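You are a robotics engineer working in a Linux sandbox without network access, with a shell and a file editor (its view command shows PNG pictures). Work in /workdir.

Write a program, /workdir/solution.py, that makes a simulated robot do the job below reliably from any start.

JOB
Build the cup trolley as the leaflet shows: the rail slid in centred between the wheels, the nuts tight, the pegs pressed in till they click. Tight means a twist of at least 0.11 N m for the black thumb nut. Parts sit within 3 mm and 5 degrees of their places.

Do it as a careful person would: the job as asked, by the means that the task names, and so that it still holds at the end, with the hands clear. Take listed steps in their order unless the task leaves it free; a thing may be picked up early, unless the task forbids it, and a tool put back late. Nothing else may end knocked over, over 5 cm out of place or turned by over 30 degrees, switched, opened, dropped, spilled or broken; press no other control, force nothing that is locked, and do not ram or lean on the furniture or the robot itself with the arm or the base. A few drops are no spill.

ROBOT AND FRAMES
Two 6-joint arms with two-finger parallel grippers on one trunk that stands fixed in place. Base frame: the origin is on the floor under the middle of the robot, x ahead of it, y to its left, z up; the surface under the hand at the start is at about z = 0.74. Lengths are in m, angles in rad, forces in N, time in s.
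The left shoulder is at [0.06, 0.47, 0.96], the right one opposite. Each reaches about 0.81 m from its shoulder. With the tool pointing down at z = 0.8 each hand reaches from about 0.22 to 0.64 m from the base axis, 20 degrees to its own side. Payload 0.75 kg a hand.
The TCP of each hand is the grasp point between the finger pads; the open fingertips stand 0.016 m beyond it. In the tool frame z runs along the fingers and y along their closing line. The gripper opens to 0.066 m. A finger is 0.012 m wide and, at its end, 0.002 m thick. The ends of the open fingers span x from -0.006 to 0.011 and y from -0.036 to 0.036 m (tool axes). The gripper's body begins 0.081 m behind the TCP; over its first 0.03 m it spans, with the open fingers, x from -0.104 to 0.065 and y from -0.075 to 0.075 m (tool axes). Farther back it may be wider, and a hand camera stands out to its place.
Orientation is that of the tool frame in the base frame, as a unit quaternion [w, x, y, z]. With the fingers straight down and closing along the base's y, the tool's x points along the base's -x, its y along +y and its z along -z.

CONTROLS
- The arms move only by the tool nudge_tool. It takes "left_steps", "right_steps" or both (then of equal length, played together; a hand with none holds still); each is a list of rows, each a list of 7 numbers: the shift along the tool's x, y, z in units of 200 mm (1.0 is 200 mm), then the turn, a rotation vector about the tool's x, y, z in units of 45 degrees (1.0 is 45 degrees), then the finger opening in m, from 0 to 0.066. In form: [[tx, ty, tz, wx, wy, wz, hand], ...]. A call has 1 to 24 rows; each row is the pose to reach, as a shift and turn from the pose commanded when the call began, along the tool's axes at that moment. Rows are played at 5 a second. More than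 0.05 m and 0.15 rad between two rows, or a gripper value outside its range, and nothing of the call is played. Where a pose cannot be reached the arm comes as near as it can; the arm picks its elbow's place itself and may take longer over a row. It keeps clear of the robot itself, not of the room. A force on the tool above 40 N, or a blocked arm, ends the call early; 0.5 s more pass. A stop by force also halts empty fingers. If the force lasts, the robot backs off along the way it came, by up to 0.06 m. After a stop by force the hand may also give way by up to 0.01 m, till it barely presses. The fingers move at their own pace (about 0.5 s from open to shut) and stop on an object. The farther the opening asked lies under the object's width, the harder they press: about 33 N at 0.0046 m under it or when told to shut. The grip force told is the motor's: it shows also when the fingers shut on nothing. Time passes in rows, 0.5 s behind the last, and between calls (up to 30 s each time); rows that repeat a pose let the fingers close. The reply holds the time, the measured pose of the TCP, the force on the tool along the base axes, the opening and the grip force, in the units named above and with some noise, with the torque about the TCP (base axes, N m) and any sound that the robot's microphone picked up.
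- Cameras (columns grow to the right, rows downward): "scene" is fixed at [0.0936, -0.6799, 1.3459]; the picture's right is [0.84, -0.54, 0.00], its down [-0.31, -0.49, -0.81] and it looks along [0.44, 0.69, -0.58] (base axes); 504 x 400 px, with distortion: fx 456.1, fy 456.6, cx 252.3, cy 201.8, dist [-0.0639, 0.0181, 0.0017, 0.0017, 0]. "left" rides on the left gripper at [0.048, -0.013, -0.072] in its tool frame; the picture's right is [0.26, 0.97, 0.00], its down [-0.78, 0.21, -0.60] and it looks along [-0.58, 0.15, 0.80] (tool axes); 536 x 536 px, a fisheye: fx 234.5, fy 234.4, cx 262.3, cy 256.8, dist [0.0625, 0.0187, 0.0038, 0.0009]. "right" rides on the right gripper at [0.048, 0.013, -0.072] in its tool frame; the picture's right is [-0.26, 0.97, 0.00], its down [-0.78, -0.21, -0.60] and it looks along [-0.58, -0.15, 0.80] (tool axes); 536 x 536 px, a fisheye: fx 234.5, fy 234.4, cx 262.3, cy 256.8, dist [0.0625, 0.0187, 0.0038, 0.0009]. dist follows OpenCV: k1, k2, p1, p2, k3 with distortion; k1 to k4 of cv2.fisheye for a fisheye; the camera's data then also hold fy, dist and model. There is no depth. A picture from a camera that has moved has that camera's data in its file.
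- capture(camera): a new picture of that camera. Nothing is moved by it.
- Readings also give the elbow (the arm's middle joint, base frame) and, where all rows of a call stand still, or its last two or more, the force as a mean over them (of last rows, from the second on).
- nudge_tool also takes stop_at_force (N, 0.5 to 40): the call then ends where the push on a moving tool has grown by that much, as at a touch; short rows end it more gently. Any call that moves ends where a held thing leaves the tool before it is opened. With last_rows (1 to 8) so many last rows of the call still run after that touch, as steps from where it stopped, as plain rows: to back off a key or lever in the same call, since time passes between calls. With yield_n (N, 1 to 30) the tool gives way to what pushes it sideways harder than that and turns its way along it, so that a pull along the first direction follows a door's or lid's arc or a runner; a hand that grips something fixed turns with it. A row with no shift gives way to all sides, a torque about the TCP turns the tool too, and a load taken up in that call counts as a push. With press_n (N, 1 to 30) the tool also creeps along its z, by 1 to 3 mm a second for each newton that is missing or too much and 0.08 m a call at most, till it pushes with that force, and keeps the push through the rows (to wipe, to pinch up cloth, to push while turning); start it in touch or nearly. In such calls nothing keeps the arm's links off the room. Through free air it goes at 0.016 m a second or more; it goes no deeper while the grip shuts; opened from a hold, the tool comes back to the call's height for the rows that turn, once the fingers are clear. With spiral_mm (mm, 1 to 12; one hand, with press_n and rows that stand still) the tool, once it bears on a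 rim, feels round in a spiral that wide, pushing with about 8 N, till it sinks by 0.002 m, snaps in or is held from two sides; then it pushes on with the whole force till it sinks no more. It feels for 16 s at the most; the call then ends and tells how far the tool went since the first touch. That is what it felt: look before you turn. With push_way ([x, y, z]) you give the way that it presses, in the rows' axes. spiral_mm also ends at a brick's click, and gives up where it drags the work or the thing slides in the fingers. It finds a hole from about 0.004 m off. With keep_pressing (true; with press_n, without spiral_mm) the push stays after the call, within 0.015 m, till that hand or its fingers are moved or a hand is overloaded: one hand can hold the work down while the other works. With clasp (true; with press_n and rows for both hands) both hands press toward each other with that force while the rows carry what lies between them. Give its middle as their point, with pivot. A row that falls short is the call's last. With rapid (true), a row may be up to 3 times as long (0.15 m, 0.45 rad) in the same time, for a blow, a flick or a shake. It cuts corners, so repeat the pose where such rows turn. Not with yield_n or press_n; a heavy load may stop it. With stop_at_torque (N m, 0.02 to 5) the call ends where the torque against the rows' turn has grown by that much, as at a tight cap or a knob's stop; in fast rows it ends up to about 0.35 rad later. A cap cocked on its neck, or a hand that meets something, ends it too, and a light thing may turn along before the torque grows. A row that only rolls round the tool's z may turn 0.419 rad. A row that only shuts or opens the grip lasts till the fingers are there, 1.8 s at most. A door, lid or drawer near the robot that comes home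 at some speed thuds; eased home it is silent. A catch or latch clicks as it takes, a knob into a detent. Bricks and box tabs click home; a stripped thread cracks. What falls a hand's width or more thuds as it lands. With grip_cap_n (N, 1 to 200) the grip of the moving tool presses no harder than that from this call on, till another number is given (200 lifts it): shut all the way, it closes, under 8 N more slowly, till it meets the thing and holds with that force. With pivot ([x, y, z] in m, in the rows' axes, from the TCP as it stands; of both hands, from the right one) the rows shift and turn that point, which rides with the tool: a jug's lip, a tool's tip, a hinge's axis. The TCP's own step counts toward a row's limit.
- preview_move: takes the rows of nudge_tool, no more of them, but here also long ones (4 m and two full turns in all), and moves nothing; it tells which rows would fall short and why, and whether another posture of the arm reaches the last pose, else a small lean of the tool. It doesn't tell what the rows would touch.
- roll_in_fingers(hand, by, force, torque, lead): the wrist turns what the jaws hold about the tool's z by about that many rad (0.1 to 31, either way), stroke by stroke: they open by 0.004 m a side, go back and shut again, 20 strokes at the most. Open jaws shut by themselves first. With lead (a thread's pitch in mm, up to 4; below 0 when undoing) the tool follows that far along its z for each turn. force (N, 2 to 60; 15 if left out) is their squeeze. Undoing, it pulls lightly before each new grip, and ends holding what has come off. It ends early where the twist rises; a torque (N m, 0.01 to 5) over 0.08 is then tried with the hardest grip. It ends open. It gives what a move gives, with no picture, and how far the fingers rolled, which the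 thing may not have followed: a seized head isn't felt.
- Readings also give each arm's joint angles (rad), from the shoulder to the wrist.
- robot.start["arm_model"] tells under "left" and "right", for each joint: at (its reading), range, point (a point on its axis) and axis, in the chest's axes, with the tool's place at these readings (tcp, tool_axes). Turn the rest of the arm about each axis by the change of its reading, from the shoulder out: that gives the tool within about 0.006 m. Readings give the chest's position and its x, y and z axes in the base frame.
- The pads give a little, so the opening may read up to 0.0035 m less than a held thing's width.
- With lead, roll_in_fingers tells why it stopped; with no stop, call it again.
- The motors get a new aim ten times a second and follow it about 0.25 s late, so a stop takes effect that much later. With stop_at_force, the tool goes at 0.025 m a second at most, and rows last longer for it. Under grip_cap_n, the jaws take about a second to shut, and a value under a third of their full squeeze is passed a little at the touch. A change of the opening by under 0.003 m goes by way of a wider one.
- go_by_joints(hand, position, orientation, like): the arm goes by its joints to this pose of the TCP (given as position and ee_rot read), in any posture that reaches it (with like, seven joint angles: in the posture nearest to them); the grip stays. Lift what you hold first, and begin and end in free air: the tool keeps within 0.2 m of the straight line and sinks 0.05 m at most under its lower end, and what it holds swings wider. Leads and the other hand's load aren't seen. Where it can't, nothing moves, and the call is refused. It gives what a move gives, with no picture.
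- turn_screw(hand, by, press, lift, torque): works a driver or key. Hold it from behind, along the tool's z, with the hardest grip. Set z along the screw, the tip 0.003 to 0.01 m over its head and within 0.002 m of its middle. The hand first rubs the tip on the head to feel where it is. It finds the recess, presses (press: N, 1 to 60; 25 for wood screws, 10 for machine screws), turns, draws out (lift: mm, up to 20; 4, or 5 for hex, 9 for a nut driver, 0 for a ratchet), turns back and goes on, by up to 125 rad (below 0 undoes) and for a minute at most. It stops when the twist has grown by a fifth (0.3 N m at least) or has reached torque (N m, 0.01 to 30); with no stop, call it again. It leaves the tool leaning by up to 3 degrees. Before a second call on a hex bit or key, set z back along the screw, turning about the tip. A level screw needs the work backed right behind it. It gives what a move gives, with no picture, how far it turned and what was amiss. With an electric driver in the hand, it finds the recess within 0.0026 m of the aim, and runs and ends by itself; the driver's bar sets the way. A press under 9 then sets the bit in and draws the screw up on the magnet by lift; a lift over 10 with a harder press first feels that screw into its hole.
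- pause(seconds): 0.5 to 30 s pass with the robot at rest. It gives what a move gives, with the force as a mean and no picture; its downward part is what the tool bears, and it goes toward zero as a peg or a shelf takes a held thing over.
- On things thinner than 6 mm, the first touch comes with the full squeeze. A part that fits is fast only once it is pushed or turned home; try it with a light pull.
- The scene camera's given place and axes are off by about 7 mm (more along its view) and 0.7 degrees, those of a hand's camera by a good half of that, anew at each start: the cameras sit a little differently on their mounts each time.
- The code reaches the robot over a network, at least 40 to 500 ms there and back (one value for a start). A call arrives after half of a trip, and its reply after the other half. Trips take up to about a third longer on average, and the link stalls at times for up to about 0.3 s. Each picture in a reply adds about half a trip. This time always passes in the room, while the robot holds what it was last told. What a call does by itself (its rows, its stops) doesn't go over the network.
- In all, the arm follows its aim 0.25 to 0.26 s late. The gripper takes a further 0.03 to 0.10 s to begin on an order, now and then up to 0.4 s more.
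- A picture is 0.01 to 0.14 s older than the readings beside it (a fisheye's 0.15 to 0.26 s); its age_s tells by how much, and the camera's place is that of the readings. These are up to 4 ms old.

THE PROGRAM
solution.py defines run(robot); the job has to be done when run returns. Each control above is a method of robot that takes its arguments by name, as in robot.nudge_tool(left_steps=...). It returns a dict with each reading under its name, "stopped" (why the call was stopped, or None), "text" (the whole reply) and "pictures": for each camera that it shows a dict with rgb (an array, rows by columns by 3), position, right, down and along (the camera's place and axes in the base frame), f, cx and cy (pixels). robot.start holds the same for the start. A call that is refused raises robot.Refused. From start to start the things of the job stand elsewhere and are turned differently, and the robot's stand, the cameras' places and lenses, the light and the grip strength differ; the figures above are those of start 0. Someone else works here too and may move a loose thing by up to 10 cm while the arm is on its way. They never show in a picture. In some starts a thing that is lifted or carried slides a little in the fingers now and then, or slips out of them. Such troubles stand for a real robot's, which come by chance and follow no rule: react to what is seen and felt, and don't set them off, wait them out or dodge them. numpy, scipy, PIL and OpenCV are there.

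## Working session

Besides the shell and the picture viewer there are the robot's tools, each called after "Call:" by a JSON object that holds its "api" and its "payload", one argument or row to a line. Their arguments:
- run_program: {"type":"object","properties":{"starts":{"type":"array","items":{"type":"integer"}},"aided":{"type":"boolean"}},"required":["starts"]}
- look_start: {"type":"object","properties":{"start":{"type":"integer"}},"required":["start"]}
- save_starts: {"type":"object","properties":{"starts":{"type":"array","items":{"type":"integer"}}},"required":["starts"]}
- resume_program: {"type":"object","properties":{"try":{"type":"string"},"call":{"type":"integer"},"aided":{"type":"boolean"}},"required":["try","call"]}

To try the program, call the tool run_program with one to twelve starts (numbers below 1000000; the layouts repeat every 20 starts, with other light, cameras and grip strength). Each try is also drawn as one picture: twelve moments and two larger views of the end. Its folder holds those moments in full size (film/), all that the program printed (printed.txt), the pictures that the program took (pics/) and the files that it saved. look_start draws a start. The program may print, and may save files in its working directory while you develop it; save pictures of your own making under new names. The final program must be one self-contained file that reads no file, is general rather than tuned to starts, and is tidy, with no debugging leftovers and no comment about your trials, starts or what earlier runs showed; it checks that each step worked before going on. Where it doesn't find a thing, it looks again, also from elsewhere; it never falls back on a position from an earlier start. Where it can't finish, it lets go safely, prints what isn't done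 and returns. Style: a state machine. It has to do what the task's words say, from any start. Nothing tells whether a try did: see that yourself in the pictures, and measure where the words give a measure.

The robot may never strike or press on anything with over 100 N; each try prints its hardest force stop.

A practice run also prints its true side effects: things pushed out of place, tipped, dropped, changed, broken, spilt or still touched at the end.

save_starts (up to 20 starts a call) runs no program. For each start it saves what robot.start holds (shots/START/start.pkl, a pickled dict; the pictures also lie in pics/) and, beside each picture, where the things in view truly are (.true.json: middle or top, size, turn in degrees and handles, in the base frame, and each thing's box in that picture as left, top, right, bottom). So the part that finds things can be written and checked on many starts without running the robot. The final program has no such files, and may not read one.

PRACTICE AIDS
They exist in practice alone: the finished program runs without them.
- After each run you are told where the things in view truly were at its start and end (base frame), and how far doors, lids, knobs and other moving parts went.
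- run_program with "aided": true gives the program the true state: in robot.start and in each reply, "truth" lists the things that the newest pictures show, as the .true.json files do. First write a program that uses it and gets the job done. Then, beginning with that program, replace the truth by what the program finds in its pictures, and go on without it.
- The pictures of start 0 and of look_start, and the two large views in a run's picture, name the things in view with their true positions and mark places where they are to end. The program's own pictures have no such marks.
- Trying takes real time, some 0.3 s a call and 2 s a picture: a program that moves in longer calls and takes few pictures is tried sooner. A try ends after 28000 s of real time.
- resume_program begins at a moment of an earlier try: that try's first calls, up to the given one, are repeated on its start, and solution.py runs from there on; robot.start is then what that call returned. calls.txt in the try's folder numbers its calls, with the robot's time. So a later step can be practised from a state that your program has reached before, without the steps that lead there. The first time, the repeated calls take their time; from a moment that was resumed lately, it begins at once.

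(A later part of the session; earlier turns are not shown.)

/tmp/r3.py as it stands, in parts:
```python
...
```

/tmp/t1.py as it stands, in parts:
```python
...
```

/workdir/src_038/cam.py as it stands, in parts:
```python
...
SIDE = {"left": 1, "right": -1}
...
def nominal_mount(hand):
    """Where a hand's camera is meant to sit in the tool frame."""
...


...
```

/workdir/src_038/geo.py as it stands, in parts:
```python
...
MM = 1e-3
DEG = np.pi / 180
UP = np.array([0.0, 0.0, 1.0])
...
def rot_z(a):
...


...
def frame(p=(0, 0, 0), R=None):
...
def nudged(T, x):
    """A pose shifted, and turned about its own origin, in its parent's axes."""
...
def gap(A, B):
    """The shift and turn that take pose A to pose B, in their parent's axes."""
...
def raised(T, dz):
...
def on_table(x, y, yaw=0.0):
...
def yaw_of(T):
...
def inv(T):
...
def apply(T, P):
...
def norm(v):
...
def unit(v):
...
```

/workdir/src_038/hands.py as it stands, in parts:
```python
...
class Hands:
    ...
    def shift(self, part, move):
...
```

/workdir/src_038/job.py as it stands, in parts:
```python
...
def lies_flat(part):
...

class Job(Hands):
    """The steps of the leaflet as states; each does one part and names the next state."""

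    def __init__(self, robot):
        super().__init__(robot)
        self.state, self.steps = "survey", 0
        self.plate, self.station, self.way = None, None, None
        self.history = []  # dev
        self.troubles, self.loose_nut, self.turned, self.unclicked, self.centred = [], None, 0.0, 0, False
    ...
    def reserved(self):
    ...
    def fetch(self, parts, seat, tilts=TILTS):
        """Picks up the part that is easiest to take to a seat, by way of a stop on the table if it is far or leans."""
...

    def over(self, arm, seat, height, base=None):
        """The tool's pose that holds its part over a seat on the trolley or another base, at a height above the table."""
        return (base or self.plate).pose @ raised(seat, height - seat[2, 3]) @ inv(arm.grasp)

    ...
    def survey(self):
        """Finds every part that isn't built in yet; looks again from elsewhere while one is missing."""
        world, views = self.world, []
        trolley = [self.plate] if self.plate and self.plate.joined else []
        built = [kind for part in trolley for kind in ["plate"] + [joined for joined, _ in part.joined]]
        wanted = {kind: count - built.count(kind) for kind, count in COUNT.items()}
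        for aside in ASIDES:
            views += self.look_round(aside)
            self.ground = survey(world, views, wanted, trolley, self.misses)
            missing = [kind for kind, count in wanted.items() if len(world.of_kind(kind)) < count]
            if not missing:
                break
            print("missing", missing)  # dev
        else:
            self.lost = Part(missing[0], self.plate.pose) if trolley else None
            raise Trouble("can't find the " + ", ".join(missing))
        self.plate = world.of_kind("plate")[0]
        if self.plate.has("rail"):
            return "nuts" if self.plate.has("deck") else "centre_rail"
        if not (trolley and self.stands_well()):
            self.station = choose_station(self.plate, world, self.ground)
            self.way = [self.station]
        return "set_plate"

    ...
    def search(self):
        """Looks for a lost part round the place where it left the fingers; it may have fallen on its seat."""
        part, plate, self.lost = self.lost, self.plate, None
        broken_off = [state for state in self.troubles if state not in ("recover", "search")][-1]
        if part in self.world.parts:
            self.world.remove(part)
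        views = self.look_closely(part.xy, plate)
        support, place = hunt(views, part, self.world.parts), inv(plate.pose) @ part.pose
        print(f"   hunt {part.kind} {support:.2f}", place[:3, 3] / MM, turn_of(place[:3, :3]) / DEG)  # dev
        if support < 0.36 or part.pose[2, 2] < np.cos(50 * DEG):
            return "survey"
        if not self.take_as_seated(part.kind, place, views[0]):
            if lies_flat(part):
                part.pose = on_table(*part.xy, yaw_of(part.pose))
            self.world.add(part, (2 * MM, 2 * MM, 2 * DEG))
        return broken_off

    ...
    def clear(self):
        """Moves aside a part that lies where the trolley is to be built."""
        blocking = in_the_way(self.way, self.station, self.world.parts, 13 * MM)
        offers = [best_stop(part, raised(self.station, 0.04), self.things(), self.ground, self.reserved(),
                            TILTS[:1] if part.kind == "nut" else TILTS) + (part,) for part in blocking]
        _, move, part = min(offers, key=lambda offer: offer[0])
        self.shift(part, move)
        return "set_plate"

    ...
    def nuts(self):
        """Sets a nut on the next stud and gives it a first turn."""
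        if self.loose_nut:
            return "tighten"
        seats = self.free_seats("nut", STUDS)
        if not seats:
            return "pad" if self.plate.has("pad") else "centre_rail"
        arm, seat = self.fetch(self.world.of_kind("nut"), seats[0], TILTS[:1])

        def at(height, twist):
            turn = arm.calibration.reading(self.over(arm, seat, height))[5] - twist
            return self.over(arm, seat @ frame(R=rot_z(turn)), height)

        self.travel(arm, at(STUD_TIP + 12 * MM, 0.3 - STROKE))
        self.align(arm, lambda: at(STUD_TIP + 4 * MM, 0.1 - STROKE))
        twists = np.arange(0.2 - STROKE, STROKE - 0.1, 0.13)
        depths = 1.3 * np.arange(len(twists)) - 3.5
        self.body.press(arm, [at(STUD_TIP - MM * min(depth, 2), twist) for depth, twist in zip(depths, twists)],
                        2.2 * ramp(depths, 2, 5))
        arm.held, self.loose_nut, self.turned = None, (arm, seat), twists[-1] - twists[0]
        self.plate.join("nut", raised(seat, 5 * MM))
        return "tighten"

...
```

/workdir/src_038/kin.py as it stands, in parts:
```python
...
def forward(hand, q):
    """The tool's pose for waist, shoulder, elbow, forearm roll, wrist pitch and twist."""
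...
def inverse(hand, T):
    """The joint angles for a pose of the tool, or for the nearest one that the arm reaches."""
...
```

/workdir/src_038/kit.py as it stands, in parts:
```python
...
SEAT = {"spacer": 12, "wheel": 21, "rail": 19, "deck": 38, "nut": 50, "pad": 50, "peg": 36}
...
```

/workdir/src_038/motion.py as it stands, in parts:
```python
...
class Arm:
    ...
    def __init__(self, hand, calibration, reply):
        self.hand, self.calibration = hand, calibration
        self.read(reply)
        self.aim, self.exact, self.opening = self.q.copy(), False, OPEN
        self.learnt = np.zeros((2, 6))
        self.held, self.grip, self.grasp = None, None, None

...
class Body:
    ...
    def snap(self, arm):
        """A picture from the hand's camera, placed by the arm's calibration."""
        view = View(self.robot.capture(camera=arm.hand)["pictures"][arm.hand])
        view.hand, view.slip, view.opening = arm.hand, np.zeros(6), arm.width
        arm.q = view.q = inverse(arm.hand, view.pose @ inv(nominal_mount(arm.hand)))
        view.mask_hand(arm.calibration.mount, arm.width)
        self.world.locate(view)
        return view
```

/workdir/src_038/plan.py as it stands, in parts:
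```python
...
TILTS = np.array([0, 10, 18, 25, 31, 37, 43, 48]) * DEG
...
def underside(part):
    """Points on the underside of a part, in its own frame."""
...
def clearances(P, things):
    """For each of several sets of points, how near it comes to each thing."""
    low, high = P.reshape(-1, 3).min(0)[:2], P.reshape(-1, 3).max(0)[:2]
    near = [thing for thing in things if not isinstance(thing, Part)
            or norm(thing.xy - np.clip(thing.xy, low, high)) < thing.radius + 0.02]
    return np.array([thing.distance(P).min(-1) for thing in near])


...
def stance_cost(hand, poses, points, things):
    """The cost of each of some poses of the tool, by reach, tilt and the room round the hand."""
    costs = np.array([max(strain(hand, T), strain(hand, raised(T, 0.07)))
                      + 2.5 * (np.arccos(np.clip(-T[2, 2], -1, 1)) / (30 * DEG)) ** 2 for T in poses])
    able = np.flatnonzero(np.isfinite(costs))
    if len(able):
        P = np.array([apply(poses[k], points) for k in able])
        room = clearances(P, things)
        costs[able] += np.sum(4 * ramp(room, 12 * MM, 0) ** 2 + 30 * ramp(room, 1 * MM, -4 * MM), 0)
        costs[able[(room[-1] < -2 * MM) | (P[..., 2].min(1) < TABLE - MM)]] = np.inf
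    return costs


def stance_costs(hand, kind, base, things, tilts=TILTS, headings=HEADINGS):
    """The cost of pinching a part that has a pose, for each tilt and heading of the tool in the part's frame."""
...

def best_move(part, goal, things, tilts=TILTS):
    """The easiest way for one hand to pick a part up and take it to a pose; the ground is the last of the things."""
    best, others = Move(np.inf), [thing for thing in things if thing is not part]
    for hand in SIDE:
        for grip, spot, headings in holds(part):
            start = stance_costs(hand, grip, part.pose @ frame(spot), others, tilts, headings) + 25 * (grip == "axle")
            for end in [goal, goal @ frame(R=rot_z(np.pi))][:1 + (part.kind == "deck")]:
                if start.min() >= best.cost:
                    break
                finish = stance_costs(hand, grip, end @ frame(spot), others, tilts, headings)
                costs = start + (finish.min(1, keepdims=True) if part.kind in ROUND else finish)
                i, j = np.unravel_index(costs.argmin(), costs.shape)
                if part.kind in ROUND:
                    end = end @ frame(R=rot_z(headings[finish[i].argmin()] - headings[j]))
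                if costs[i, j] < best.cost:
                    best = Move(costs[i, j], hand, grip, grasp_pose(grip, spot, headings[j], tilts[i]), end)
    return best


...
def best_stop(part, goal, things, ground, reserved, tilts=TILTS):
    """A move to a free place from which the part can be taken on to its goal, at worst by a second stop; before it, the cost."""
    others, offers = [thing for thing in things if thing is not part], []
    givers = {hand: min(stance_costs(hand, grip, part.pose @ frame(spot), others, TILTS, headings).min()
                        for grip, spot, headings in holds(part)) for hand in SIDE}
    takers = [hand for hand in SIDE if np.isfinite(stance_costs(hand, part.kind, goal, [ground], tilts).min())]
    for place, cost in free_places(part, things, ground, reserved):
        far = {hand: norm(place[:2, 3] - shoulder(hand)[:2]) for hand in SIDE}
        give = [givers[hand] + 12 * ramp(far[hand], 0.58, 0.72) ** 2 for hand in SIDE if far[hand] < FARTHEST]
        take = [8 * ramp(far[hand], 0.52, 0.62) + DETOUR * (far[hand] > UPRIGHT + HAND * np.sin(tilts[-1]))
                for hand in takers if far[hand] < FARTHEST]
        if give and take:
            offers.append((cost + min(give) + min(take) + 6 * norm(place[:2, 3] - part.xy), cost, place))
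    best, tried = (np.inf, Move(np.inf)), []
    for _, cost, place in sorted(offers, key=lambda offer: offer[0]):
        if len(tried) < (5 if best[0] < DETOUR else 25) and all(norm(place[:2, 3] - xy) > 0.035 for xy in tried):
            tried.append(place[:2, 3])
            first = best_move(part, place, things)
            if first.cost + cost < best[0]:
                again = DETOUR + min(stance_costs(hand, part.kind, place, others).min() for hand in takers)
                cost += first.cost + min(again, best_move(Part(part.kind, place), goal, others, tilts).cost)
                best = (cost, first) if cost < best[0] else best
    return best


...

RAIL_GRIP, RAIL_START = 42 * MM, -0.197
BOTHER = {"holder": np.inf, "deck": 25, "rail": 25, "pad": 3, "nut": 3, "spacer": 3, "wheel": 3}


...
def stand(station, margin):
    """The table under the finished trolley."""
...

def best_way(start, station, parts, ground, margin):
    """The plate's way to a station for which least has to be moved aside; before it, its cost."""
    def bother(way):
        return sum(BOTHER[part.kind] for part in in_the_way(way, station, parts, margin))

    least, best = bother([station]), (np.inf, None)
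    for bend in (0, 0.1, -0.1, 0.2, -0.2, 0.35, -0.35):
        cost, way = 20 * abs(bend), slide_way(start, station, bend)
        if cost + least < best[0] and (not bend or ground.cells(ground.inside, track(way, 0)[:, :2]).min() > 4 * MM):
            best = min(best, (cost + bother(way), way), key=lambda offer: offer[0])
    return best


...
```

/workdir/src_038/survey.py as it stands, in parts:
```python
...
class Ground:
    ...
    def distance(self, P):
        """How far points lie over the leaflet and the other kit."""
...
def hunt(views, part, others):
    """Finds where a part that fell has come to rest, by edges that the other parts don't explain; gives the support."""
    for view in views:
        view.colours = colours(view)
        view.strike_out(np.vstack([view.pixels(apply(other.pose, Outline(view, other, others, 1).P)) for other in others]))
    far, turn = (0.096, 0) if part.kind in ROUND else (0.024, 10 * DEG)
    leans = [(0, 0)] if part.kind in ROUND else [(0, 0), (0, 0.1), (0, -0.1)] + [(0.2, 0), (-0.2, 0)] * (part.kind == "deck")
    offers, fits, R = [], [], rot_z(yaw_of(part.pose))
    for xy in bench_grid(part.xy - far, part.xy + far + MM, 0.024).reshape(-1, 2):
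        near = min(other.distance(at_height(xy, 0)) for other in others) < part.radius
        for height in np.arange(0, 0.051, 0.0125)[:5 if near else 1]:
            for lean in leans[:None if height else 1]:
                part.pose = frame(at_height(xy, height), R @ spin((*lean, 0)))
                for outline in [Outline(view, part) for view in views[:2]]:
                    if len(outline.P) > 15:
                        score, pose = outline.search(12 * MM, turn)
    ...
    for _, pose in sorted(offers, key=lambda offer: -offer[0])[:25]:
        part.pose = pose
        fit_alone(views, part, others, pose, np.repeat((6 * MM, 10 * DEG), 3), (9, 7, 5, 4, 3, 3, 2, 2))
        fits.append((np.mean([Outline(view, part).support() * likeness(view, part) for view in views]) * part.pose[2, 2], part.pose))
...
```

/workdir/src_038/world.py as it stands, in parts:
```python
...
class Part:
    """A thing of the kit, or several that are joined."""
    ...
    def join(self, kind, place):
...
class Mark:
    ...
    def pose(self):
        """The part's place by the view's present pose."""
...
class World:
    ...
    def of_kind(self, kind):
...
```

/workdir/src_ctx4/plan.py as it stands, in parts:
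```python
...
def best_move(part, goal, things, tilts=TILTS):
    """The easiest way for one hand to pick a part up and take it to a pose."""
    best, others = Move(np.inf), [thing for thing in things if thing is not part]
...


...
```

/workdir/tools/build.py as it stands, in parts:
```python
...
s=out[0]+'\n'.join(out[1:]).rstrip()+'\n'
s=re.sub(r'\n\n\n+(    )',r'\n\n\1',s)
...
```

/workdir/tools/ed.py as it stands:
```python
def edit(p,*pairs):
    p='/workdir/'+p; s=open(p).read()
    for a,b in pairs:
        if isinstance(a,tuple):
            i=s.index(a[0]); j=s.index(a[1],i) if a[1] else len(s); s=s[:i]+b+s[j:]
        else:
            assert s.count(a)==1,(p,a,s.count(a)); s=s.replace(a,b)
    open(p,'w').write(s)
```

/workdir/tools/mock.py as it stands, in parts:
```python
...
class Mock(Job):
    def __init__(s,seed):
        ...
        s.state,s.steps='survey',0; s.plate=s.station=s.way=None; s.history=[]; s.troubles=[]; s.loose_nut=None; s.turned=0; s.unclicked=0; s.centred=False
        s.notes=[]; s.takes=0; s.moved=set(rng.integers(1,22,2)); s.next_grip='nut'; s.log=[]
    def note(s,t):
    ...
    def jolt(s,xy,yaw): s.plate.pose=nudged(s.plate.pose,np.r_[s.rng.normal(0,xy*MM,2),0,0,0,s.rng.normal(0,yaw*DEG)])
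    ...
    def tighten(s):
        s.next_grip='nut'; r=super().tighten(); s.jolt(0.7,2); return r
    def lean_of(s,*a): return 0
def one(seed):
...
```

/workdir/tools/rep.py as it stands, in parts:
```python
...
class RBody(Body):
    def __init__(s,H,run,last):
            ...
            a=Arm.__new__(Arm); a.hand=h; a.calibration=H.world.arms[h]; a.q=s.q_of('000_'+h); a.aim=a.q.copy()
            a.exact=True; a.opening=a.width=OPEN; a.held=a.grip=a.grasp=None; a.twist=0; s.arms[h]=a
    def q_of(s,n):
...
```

```bash
cd /workdir; export PYTHONPATH=$PYTHONPATH:/workdir/tools OMP_NUM_THREADS=1 OPENBLAS_NUM_THREADS=1; cat > /tmp/e1.py <<'E'
from ed import edit
edit('src/motion.py',
('''        self.learnt = np.zeros((2, 6))
''','''        self.learnt, self.told = np.zeros((2, 6)), []
'''),
('''        """A picture from the hand's camera, placed by the arm's calibration."""
''','''        """A picture from the hand's camera; its told place gives the readings, and these its true place."""
'''),
('''        arm.q = view.q = inverse(arm.hand, view.pose @ inv(nominal_mount(arm.hand)))
''','''        mount = nominal_mount(arm.hand)
        arm.told.append(gap(mount, inv(forward(arm.hand, arm.q)) @ view.pose))
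        arm.q = view.q = inverse(arm.hand, view.pose @ inv(nudged(mount, np.median(arm.told, 0))))
'''))
edit('src/plan.py',
('''    near = [thing for thing in things if not isinstance(thing, Part)
            or norm(thing.xy - np.clip(thing.xy, low, high)) < thing.radius + 0.02]
    return np.array([thing.distance(P).min(-1) for thing in near])
''','''    far = [isinstance(thing, Part) and norm(thing.xy - np.clip(thing.xy, low, high)) > thing.radius + 0.02 for thing in things]
    return np.array([np.full(len(P), np.inf) if skip else thing.distance(P).min(-1) for thing, skip in zip(things, far)])
'''),
('''        room = clearances(P, things)
''','''        room = clearances(P, things)
        firm = [not isinstance(thing, Part) or bool(thing.joined) or thing.kind in ("holder", "peg") for thing in things]
'''),
('''(room[-1] < -2 * MM)''','''(room[firm].min(0) < -2.5 * MM)'''),
('''take it to a pose; the ground is the last of the things."""''','''take it to a pose."""'''),
('''def best_move(part, goal, things, tilts=TILTS):''','''def pick_cost(hand, part, things):
    """The cost of the easiest way for a hand to pinch a part."""
    others = [thing for thing in things if thing is not part]
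    return min(stance_costs(hand, grip, part.pose @ frame(spot), others, TILTS, headings).min() for grip, spot, headings in holds(part))


def best_move(part, goal, things, tilts=TILTS):'''),
('''    givers = {hand: min(stance_costs(hand, grip, part.pose @ frame(spot), others, TILTS, headings).min()
                        for grip, spot, headings in holds(part)) for hand in SIDE}
''','''    givers = {hand: pick_cost(hand, part, things) for hand in SIDE}
'''),
('''def best_way(start, station, parts, ground, margin):''','''def hemmed_in(part, plate, things):
    """Whether a part would be hard to pick up if the trolley, with its deck, crept a little toward it."""
    others = [thing for thing in things if thing is not plate]
    crept = Part("plate", nudged(plate.pose, np.r_[CREEP * unit(part.xy - plate.xy), 0, 0, 0, 0]))
    for kind, place in plate.joined + [("deck", frame(SEAT["deck"] * MM * UP))]:
        crept.join(kind, place)
    free, hemmed = (min(pick_cost(hand, part, around) for hand in SIDE) for around in (others, others + [crept]))
    return hemmed > free + 4


def best_way(start, station, parts, ground, margin):'''),
('''RAIL_GRIP, RAIL_START = 42 * MM, -0.197
''','''RAIL_GRIP, RAIL_START = 42 * MM, -0.197
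CREEP = 12 * MM
'''))
edit('src/survey.py',
('''    offers, fits, R = [], [], rot_z(yaw_of(part.pose))
''','''    spread = np.r_[np.full(3, 6 * MM), DEG * np.array([0.1 if part.kind == "rail" else 10, 10, 10])]
    offers, fits, R = [], [], rot_z(yaw_of(part.pose))
'''),
('''pose, np.repeat((6 * MM, 10 * DEG), 3), (9,''','''pose, spread, (9,'''))
edit('src/job.py',
('''class Job(Hands):''','''def settle(part, others):
    """Lays a part flat on the table, unless it leans on another one."""
    P = apply(part.pose, underside(part))
    if lies_flat(part) or all(other is part or other.distance(P).min() > 4 * MM for other in others):
        part.pose = on_table(*part.xy, yaw_of(part.pose))


class Job(Hands):'''),
('''            if lies_flat(part):
                part.pose = on_table(*part.xy, yaw_of(part.pose))
            self.world.add''','''            settle(part, self.world.parts)
            self.world.add'''),
('''    def over(self, arm, seat, height, base=None):''','''    def make_room(self):
        """Moves away a part that the trolley may hem in, as it creeps while nuts are turned; tells whether there was one."""
        plate, things = self.plate, self.things()
        for part in self.world.of_kind("nut") + self.world.of_kind("pad"):
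            if norm(part.xy - plate.xy) < 0.2 and hemmed_in(part, plate, things):
                move = self.way_aside(part, stand(plate.pose, 0.04))[1]
                if move.hand:
                    self.shift(part, move)
                    return True
        return False

    def way_aside(self, part, reserved):
        """The cost and the move that take a part off reserved points, to where it can be fetched later."""
        return best_stop(part, raised(self.station, 0.04), self.things(), self.ground, reserved, TILTS[:1] if part.kind == "nut" else TILTS)

    def over(self, arm, seat, height, base=None):'''),
('''        offers = [best_stop(part, raised(self.station, 0.04), self.things(), self.ground, self.reserved(),
                            TILTS[:1] if part.kind == "nut" else TILTS) + (part,) for part in blocking]
        _, move, part = min(offers, key=lambda offer: offer[0])
''','''        _, move, part = min((self.way_aside(part, self.reserved()) + (part,) for part in blocking), key=lambda offer: offer[0])
'''),
('''            return "nuts"
        arm, seat = self.fetch(self.world.of_kind("deck")''','''            return "nuts"
        if self.make_room():
            return "deck"
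        arm, seat = self.fetch(self.world.of_kind("deck")'''),
('''        arm, seat = self.fetch(self.world.of_kind("nut"), seats[0], TILTS[:1])
''','''        if self.make_room():
            return "nuts"
        arm, seat = self.fetch(self.world.of_kind("nut"), seats[0], TILTS[:1])
'''))
edit('tools/rep.py',('a.twist=0; s.arms[h]=a','a.twist=0; a.told=[np.zeros(6)]*999; s.arms[h]=a'))
E
python3 /tmp/e1.py; (python3 /tmp/m1.py 038_start143 038_start146 038_start148 &) ; SRC=/workdir/src python3 /tmp/r3.py 2>&1 | tail -30; ls maps
```

```text
== rail
 take rail [ 340.4 -296.1] right rail cost 0.7
  L 247_right miss [-0.5  1.   0.3] tool [ 319.8 -326.4  797.9] slip [-0.6  0.8 -1.2] [('rail', 0.94, array([ 340.7, -295.2]))]
   at [-0. -0. -0.]
  L 250_right miss [ 0.4  0.2 -1.2] tool [ 321.1 -328.4  757. ] slip [-0.   0.1 -1.7] [('rail', 0.83, array([ 341.2, -296.5]))]
rail: slipped
[] [341.3 -80.2] 118.97636567215314 0.0
== recover
[] [341.3 -80.2] 118.97636567215314 0.0
== search
  L 257_right miss [0.5 2.8 0.5] tool [ 355.9 -356.2  892.2] slip [-0.1 -0.8  0. ] [('plate', 0.8, array([342.2, -79.5]))]
  L 259_right miss [ 0.8  0.4 -1.5] tool [ 293.4 -254.7  888.8] slip [-0.1  0.1  0.3] [('plate', 0.76, array([341.8, -79.6]))]
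  L 261_right miss [-0.1  1.   1.9] tool [ 264.2 -343.3  891.8] slip [-0.4 -0.4  0.2] [('plate', 0.98, array([341.6, -79.6]))]
   hunt rail 0.89 [-191.   105.5    0. ] [ -0.1  -0.1 -60.4]
[(array([ 338.8, -297.7,  740. ]), array([ 0. ,  0. , 57.8]))] [341.6 -79.6] 118.17164509583814 0.0
== rail
 take rail [ 338.8 -297.7] right rail cost 0.7
OUT OF STEP right [ 314.1 -334.2  797.7] ['264_right', '266_right', '268_right']
0.pkl
1.pkl
10.pkl
11.pkl
12.pkl
13.pkl
14.pkl
15.pkl
16.pkl
17.pkl
18.pkl
19.pkl
2.pkl
4.pkl
5.pkl
7.pkl
9.pkl
chest.pkl
rails0.pkl
rails1.pkl
rails2.pkl
rails3.pkl
```

Call:
{"api": "save_starts", "payload": {
  "starts": [180,181,182,183,184,185,186,187,188,189,190,191,192,193,194,195,196,197,198,199]
}}

```text
shots/180: start.pkl, pics/000_scene.true.json, pics/000_right.true.json, pics/000_left.true.json
shots/181: start.pkl, pics/000_scene.true.json, pics/000_right.true.json, pics/000_left.true.json
shots/182: start.pkl, pics/000_scene.true.json, pics/000_right.true.json, pics/000_left.true.json
shots/183: start.pkl, pics/000_scene.true.json, pics/000_right.true.json, pics/000_left.true.json
shots/184: start.pkl, pics/000_scene.true.json, pics/000_right.true.json, pics/000_left.true.json
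shots/185: start.pkl, pics/000_scene.true.json, pics/000_right.true.json, pics/000_left.true.json
shots/186: start.pkl, pics/000_scene.true.json, pics/000_right.true.json, pics/000_left.true.json
shots/187: start.pkl, pics/000_scene.true.json, pics/000_right.true.json, pics/000_left.true.json
shots/188: start.pkl, pics/000_scene.true.json, pics/000_right.true.json, pics/000_left.true.json
shots/189: start.pkl, pics/000_scene.true.json, pics/000_right.true.json, pics/000_left.true.json
shots/190: start.pkl, pics/000_scene.true.json, pics/000_right.true.json, pics/000_left.true.json
shots/191: start.pkl, pics/000_scene.true.json, pics/000_right.true.json, pics/000_left.true.json
shots/192: start.pkl, pics/000_scene.true.json, pics/000_right.true.json, pics/000_left.true.json
shots/193: start.pkl, pics/000_scene.true.json, pics/000_right.true.json, pics/000_left.true.json
shots/194: start.pkl, pics/000_scene.true.json, pics/000_right.true.json, pics/000_left.true.json
shots/195: start.pkl, pics/000_scene.true.json, pics/000_right.true.json, pics/000_left.true.json
shots/196: start.pkl, pics/000_scene.true.json, pics/000_right.true.json, pics/000_left.true.json
shots/197: start.pkl, pics/000_scene.true.json, pics/000_right.true.json, pics/000_left.true.json
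shots/198: start.pkl, pics/000_scene.true.json, pics/000_right.true.json, pics/000_left.true.json
shots/199: start.pkl, pics/000_scene.true.json, pics/000_right.true.json, pics/000_left.true.json
```

```bash
cd /workdir; export PYTHONPATH=$PYTHONPATH:/workdir/tools OMP_NUM_THREADS=1 OPENBLAS_NUM_THREADS=1; python3 /tmp/t1.py | grep -E '^1[89][0-9] '; cat runs/038_start155/printed.txt | head -60
```

```text
180 [-0.15  0.65 -0.66 -0.07 -0.03  0.14] [ 0.4   0.53  0.76 -0.07 -0.07  0.02]
181 [-0.    0.5  -0.43 -0.1  -0.01  0.1 ] [ 0.23  0.45  1.02 -0.07 -0.06  0.08]
182 [ 0.22  0.57  0.    0.07 -0.    0.05] [-0.17 -0.25 -0.2   0.03 -0.04 -0.01]
183 [ 0.31  0.62  0.03  0.12 -0.03  0.06] [-0.21 -0.29  0.26 -0.03 -0.12 -0.03]
184 [ 0.27  0.62 -0.07 -0.17  0.02  0.04] [-0.26  0.14  0.36 -0.03 -0.06 -0.04]
185 [ 0.65  0.21 -0.27 -0.09 -0.02 -0.04] [-0.38  0.41  0.56  0.03 -0.05 -0.01]
186 [ 0.4   0.37 -0.56  0.02 -0.05  0.02] [-0.3   0.5   0.59 -0.07 -0.01 -0.06]
187 [ 0.14  0.69  0.33 -0.08 -0.02  0.  ] [-0.19 -0.18 -0.18 -0.18 -0.12 -0.05]
188 [ 0.44  0.79 -0.12  0.01 -0.01 -0.1 ] [-0.53 -0.24 -0.16 -0.1   0.04 -0.15]
189 [-0.06  0.88 -0.24 -0.05  0.11  0.09] [-0.   -0.58 -0.07 -0.02  0.01 -0.05]
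190 [-0.28  0.8  -0.13 -0.15  0.03  0.08] [ 0.13 -0.68  0.   -0.07  0.06 -0.01]
191 [-0.16  0.42 -0.34 -0.   -0.1  -0.02] [ 0.47  0.53  0.46 -0.06 -0.03 -0.08]
192 [-0.06  0.6  -0.86  0.03 -0.16  0.08] [ 0.67  0.25  0.75 -0.04 -0.15  0.03]
193 [ 0.25  0.16 -0.37  0.   -0.05 -0.1 ] [-0.32  0.6   0.71  0.01 -0.1  -0.16]
194 [-0.15  0.58 -0.25 -0.19  0.07 -0.04] [ 0.1  -0.23  0.18 -0.12  0.05 -0.09]
195 [ 0.59  0.47  0.01 -0.11 -0.12 -0.02] [-0.77 -0.28  0.31 -0.14 -0.05 -0.08]
196 [-0.56 -0.11 -0.36 -0.08  0.08 -0.03] [ 0.58  0.32  0.79 -0.07  0.02 -0.03]
197 [ 0.27  0.82 -0.35 -0.13  0.05  0.09] [ 0.03 -0.1  -0.06 -0.02  0.08 -0.04]
198 [-0.27  0.57 -0.47 -0.01 -0.02 -0.09] [ 0.69  0.34  0.18 -0.1  -0.09 -0.08]
199 [ 0.09  0.8  -0.09 -0.03 -0.01  0.02] [-0.24 -0.38 -0.21 -0.13 -0.02 -0.05]
set_plate: the plate isn't where it was put
the trolley is built
```

```bash
cd /workdir; export PYTHONPATH=$PYTHONPATH:/workdir/tools OMP_NUM_THREADS=1 OPENBLAS_NUM_THREADS=1; python3 - <<'E'
from ed import edit
edit('tools/mock.py',("r=super().tighten(); s.jolt(0.7,2); return r","r=super().tighten(); s.jolt(0.7,2); s.plate.pose=nudged(s.plate.pose,s.creep); return r\n    def make_room(s):\n        r=super().make_room()\n        if r: s.note('made room '+s.log[-1])\n        return r"),
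("s.notes=[];","s.creep=np.r_[rot_z(np.pi+np.random.default_rng(seed+1).normal(0,0.9))[:,0]*0.006,0,0,0]; s.notes=[];"))
E
ls maps; (python3 tools/mock.py 1000 1010 > /tmp/mk1.txt 2>&1 &); python3 tools/mock.py 1010 1020 > /tmp/mk2.txt 2>&1; sleep 20; cat /tmp/mk1.txt /tmp/mk2.txt
```

```text
0.pkl
1.pkl
10.pkl
11.pkl
12.pkl
13.pkl
14.pkl
15.pkl
16.pkl
17.pkl
18.pkl
19.pkl
2.pkl
3.pkl
4.pkl
5.pkl
6.pkl
7.pkl
8.pkl
9.pkl
chest.pkl
rails0.pkl
rails1.pkl
rails2.pkl
rails3.pkl
Still running in the background as job /tmp/bash_jobs.1000/bb8008bb5391 (pid 6282).
```

```bash
cat /tmp/mk1.txt /tmp/mk2.txt
```

```text
1000 OK takes 23 steps 44 cpu 31
1001 OK takes 25 steps 45 cpu 47
1002 OK takes 24 steps 43 cpu 77
1003 OK takes 25 steps 49 cpu 58
1004 OK takes 24 steps 39 cpu 49
     deck: HEAVY 0.614
1005 OK takes 26 steps 46 cpu 66
     deck: made room take nut [299.3  23.6] l nut c0 t0
1006 OK takes 28 steps 48 cpu 71
     deck: HEAVY 0.619
1007 OK takes 24 steps 45 cpu 60
1008 OK takes 25 steps 44 cpu 53
     deck: HEAVY 0.619
1009 OK takes 24 steps 44 cpu 51
1010 OK takes 24 steps 42 cpu 68
1011 OK takes 23 steps 44 cpu 34
1012 OK takes 23 steps 43 cpu 41
1013 OK takes 26 steps 45 cpu 68
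1014 FAIL takes 12 steps 46 cpu 51
     wheels: no way to bring the wheel
     wheels: no way to bring the wheel
     wheels: no way to bring the wheel
     wheels: no way to bring the wheel
     wheels: no way to bring the wheel
     wheels: no way to bring the wheel
     wheels: no way to bring the wheel
     not done: 1 x wheel, 1 x rail, 1 x deck, 4 x nut, 1 x pad, 3 x peg, the last check of the rail
1015 OK takes 28 steps 51 cpu 97
1016 OK takes 21 steps 39 cpu 26
1017 OK takes 24 steps 43 cpu 49
     deck: HEAVY 0.620
1018 OK takes 22 steps 37 cpu 44
1019 OK takes 26 steps 48 cpu 92
```

```bash
cd /workdir; export PYTHONPATH=$PYTHONPATH:/workdir/tools OMP_NUM_THREADS=1 OPENBLAS_NUM_THREADS=1; cat mock/1014.txt; cat > /tmp/m2.py <<'E'
from mock import *
J.PATIENCE=3
H=one(1014)
pickle.dump((H.world,H.ground,H.station,H.way),open('/tmp/1014.pkl','wb'))
for p in H.world.parts: print(p.kind,p.xy*1e3,round(yaw_of(p.pose)/DEG))
w=H.world.of_kind('wheel')[0]
for h in SIDE:
    print(h,pick_cost(h,w,H.things()),pick_cost(h,w,[H.ground]),[ (t.kind,round(pick_cost(h,w,[t,H.ground]),1)) for t in H.world.parts if norm(t.xy-w.xy)<0.2])
E
python3 /tmp/m2.py
```

```text
take nut [366.2 -15.8] r nut c0 t0
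take pad [418.6  79.6] l pad c0 t0
take plate [478.  -96.5] r plate c0 t0
slid [397.7  -9.5] 108 st [400. -10.] 110
take spacer [ 599.7 -311.3] r spacer c3 t10
moved spacer [477.8  -7.2]
spacers: MOVED
take spacer [477.8  -7.2] r spacer c5 t18
take spacer [616.4 -72.6] r spacer c10 t31
take spacer [599.2  50.5] l spacer c10 t31
take wheel [ 505.3 -245.7] r wheel c1 t10
take wheel [ 615.8 -161.8] r wheel c3 t18
take wheel [ 695.3 -288. ] r wheel c4 t25
moved wheel [716.  -86.5]
wheels: MOVED
wheels: no way to bring the wheel
wheels: no way to bring the wheel
wheels: no way to bring the wheel
wheels: no way to bring the wheel
wheels: no way to bring the wheel
wheels: no way to bring the wheel
wheels: no way to bring the wheel
not done: 1 x wheel, 1 x rail, 1 x deck, 4 x nut, 1 x pad, 3 x peg, the last check of the rail
1014 FAIL takes 12 steps 30 cpu 36
     wheels: no way to bring the wheel
     wheels: no way to bring the wheel
     wheels: no way to bring the wheel
     not done: 1 x wheel, 1 x rail, 1 x deck, 4 x nut, 1 x pad, 3 x peg, the last check of the rail
nut [556.9  30.6] 5
nut [455.9 236.4] -8
nut [425.  164.9] -5
rail [ 359.9 -230. ] 82
wheel [716.  -86.5] 0
deck [618.2 197.3] 56
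holder [380.3 245. ] 94
peg [382.3 213.1] 94
peg [380.3 245. ] 94
peg [378.3 276.9] 94
nut [ 420. -320.] -35
pad [480. 120.] 21
plate [402.1 -13.8] 110
left inf inf [('nut', np.float64(inf)), ('wheel', np.float64(inf))]
right inf inf [('nut', np.float64(inf)), ('wheel', np.float64(inf))]
```

```bash
cd /workdir; python3 tools/build.py && python3 -c "import solution" && wc -l solution.py && awk 'length>140' solution.py | head; cp solution.py good/cand_041.py; rm -rf src_041; cp -r src src_041
```

```text
/workdir/solution.py 2405 lines, longest 140
2404 solution.py
```

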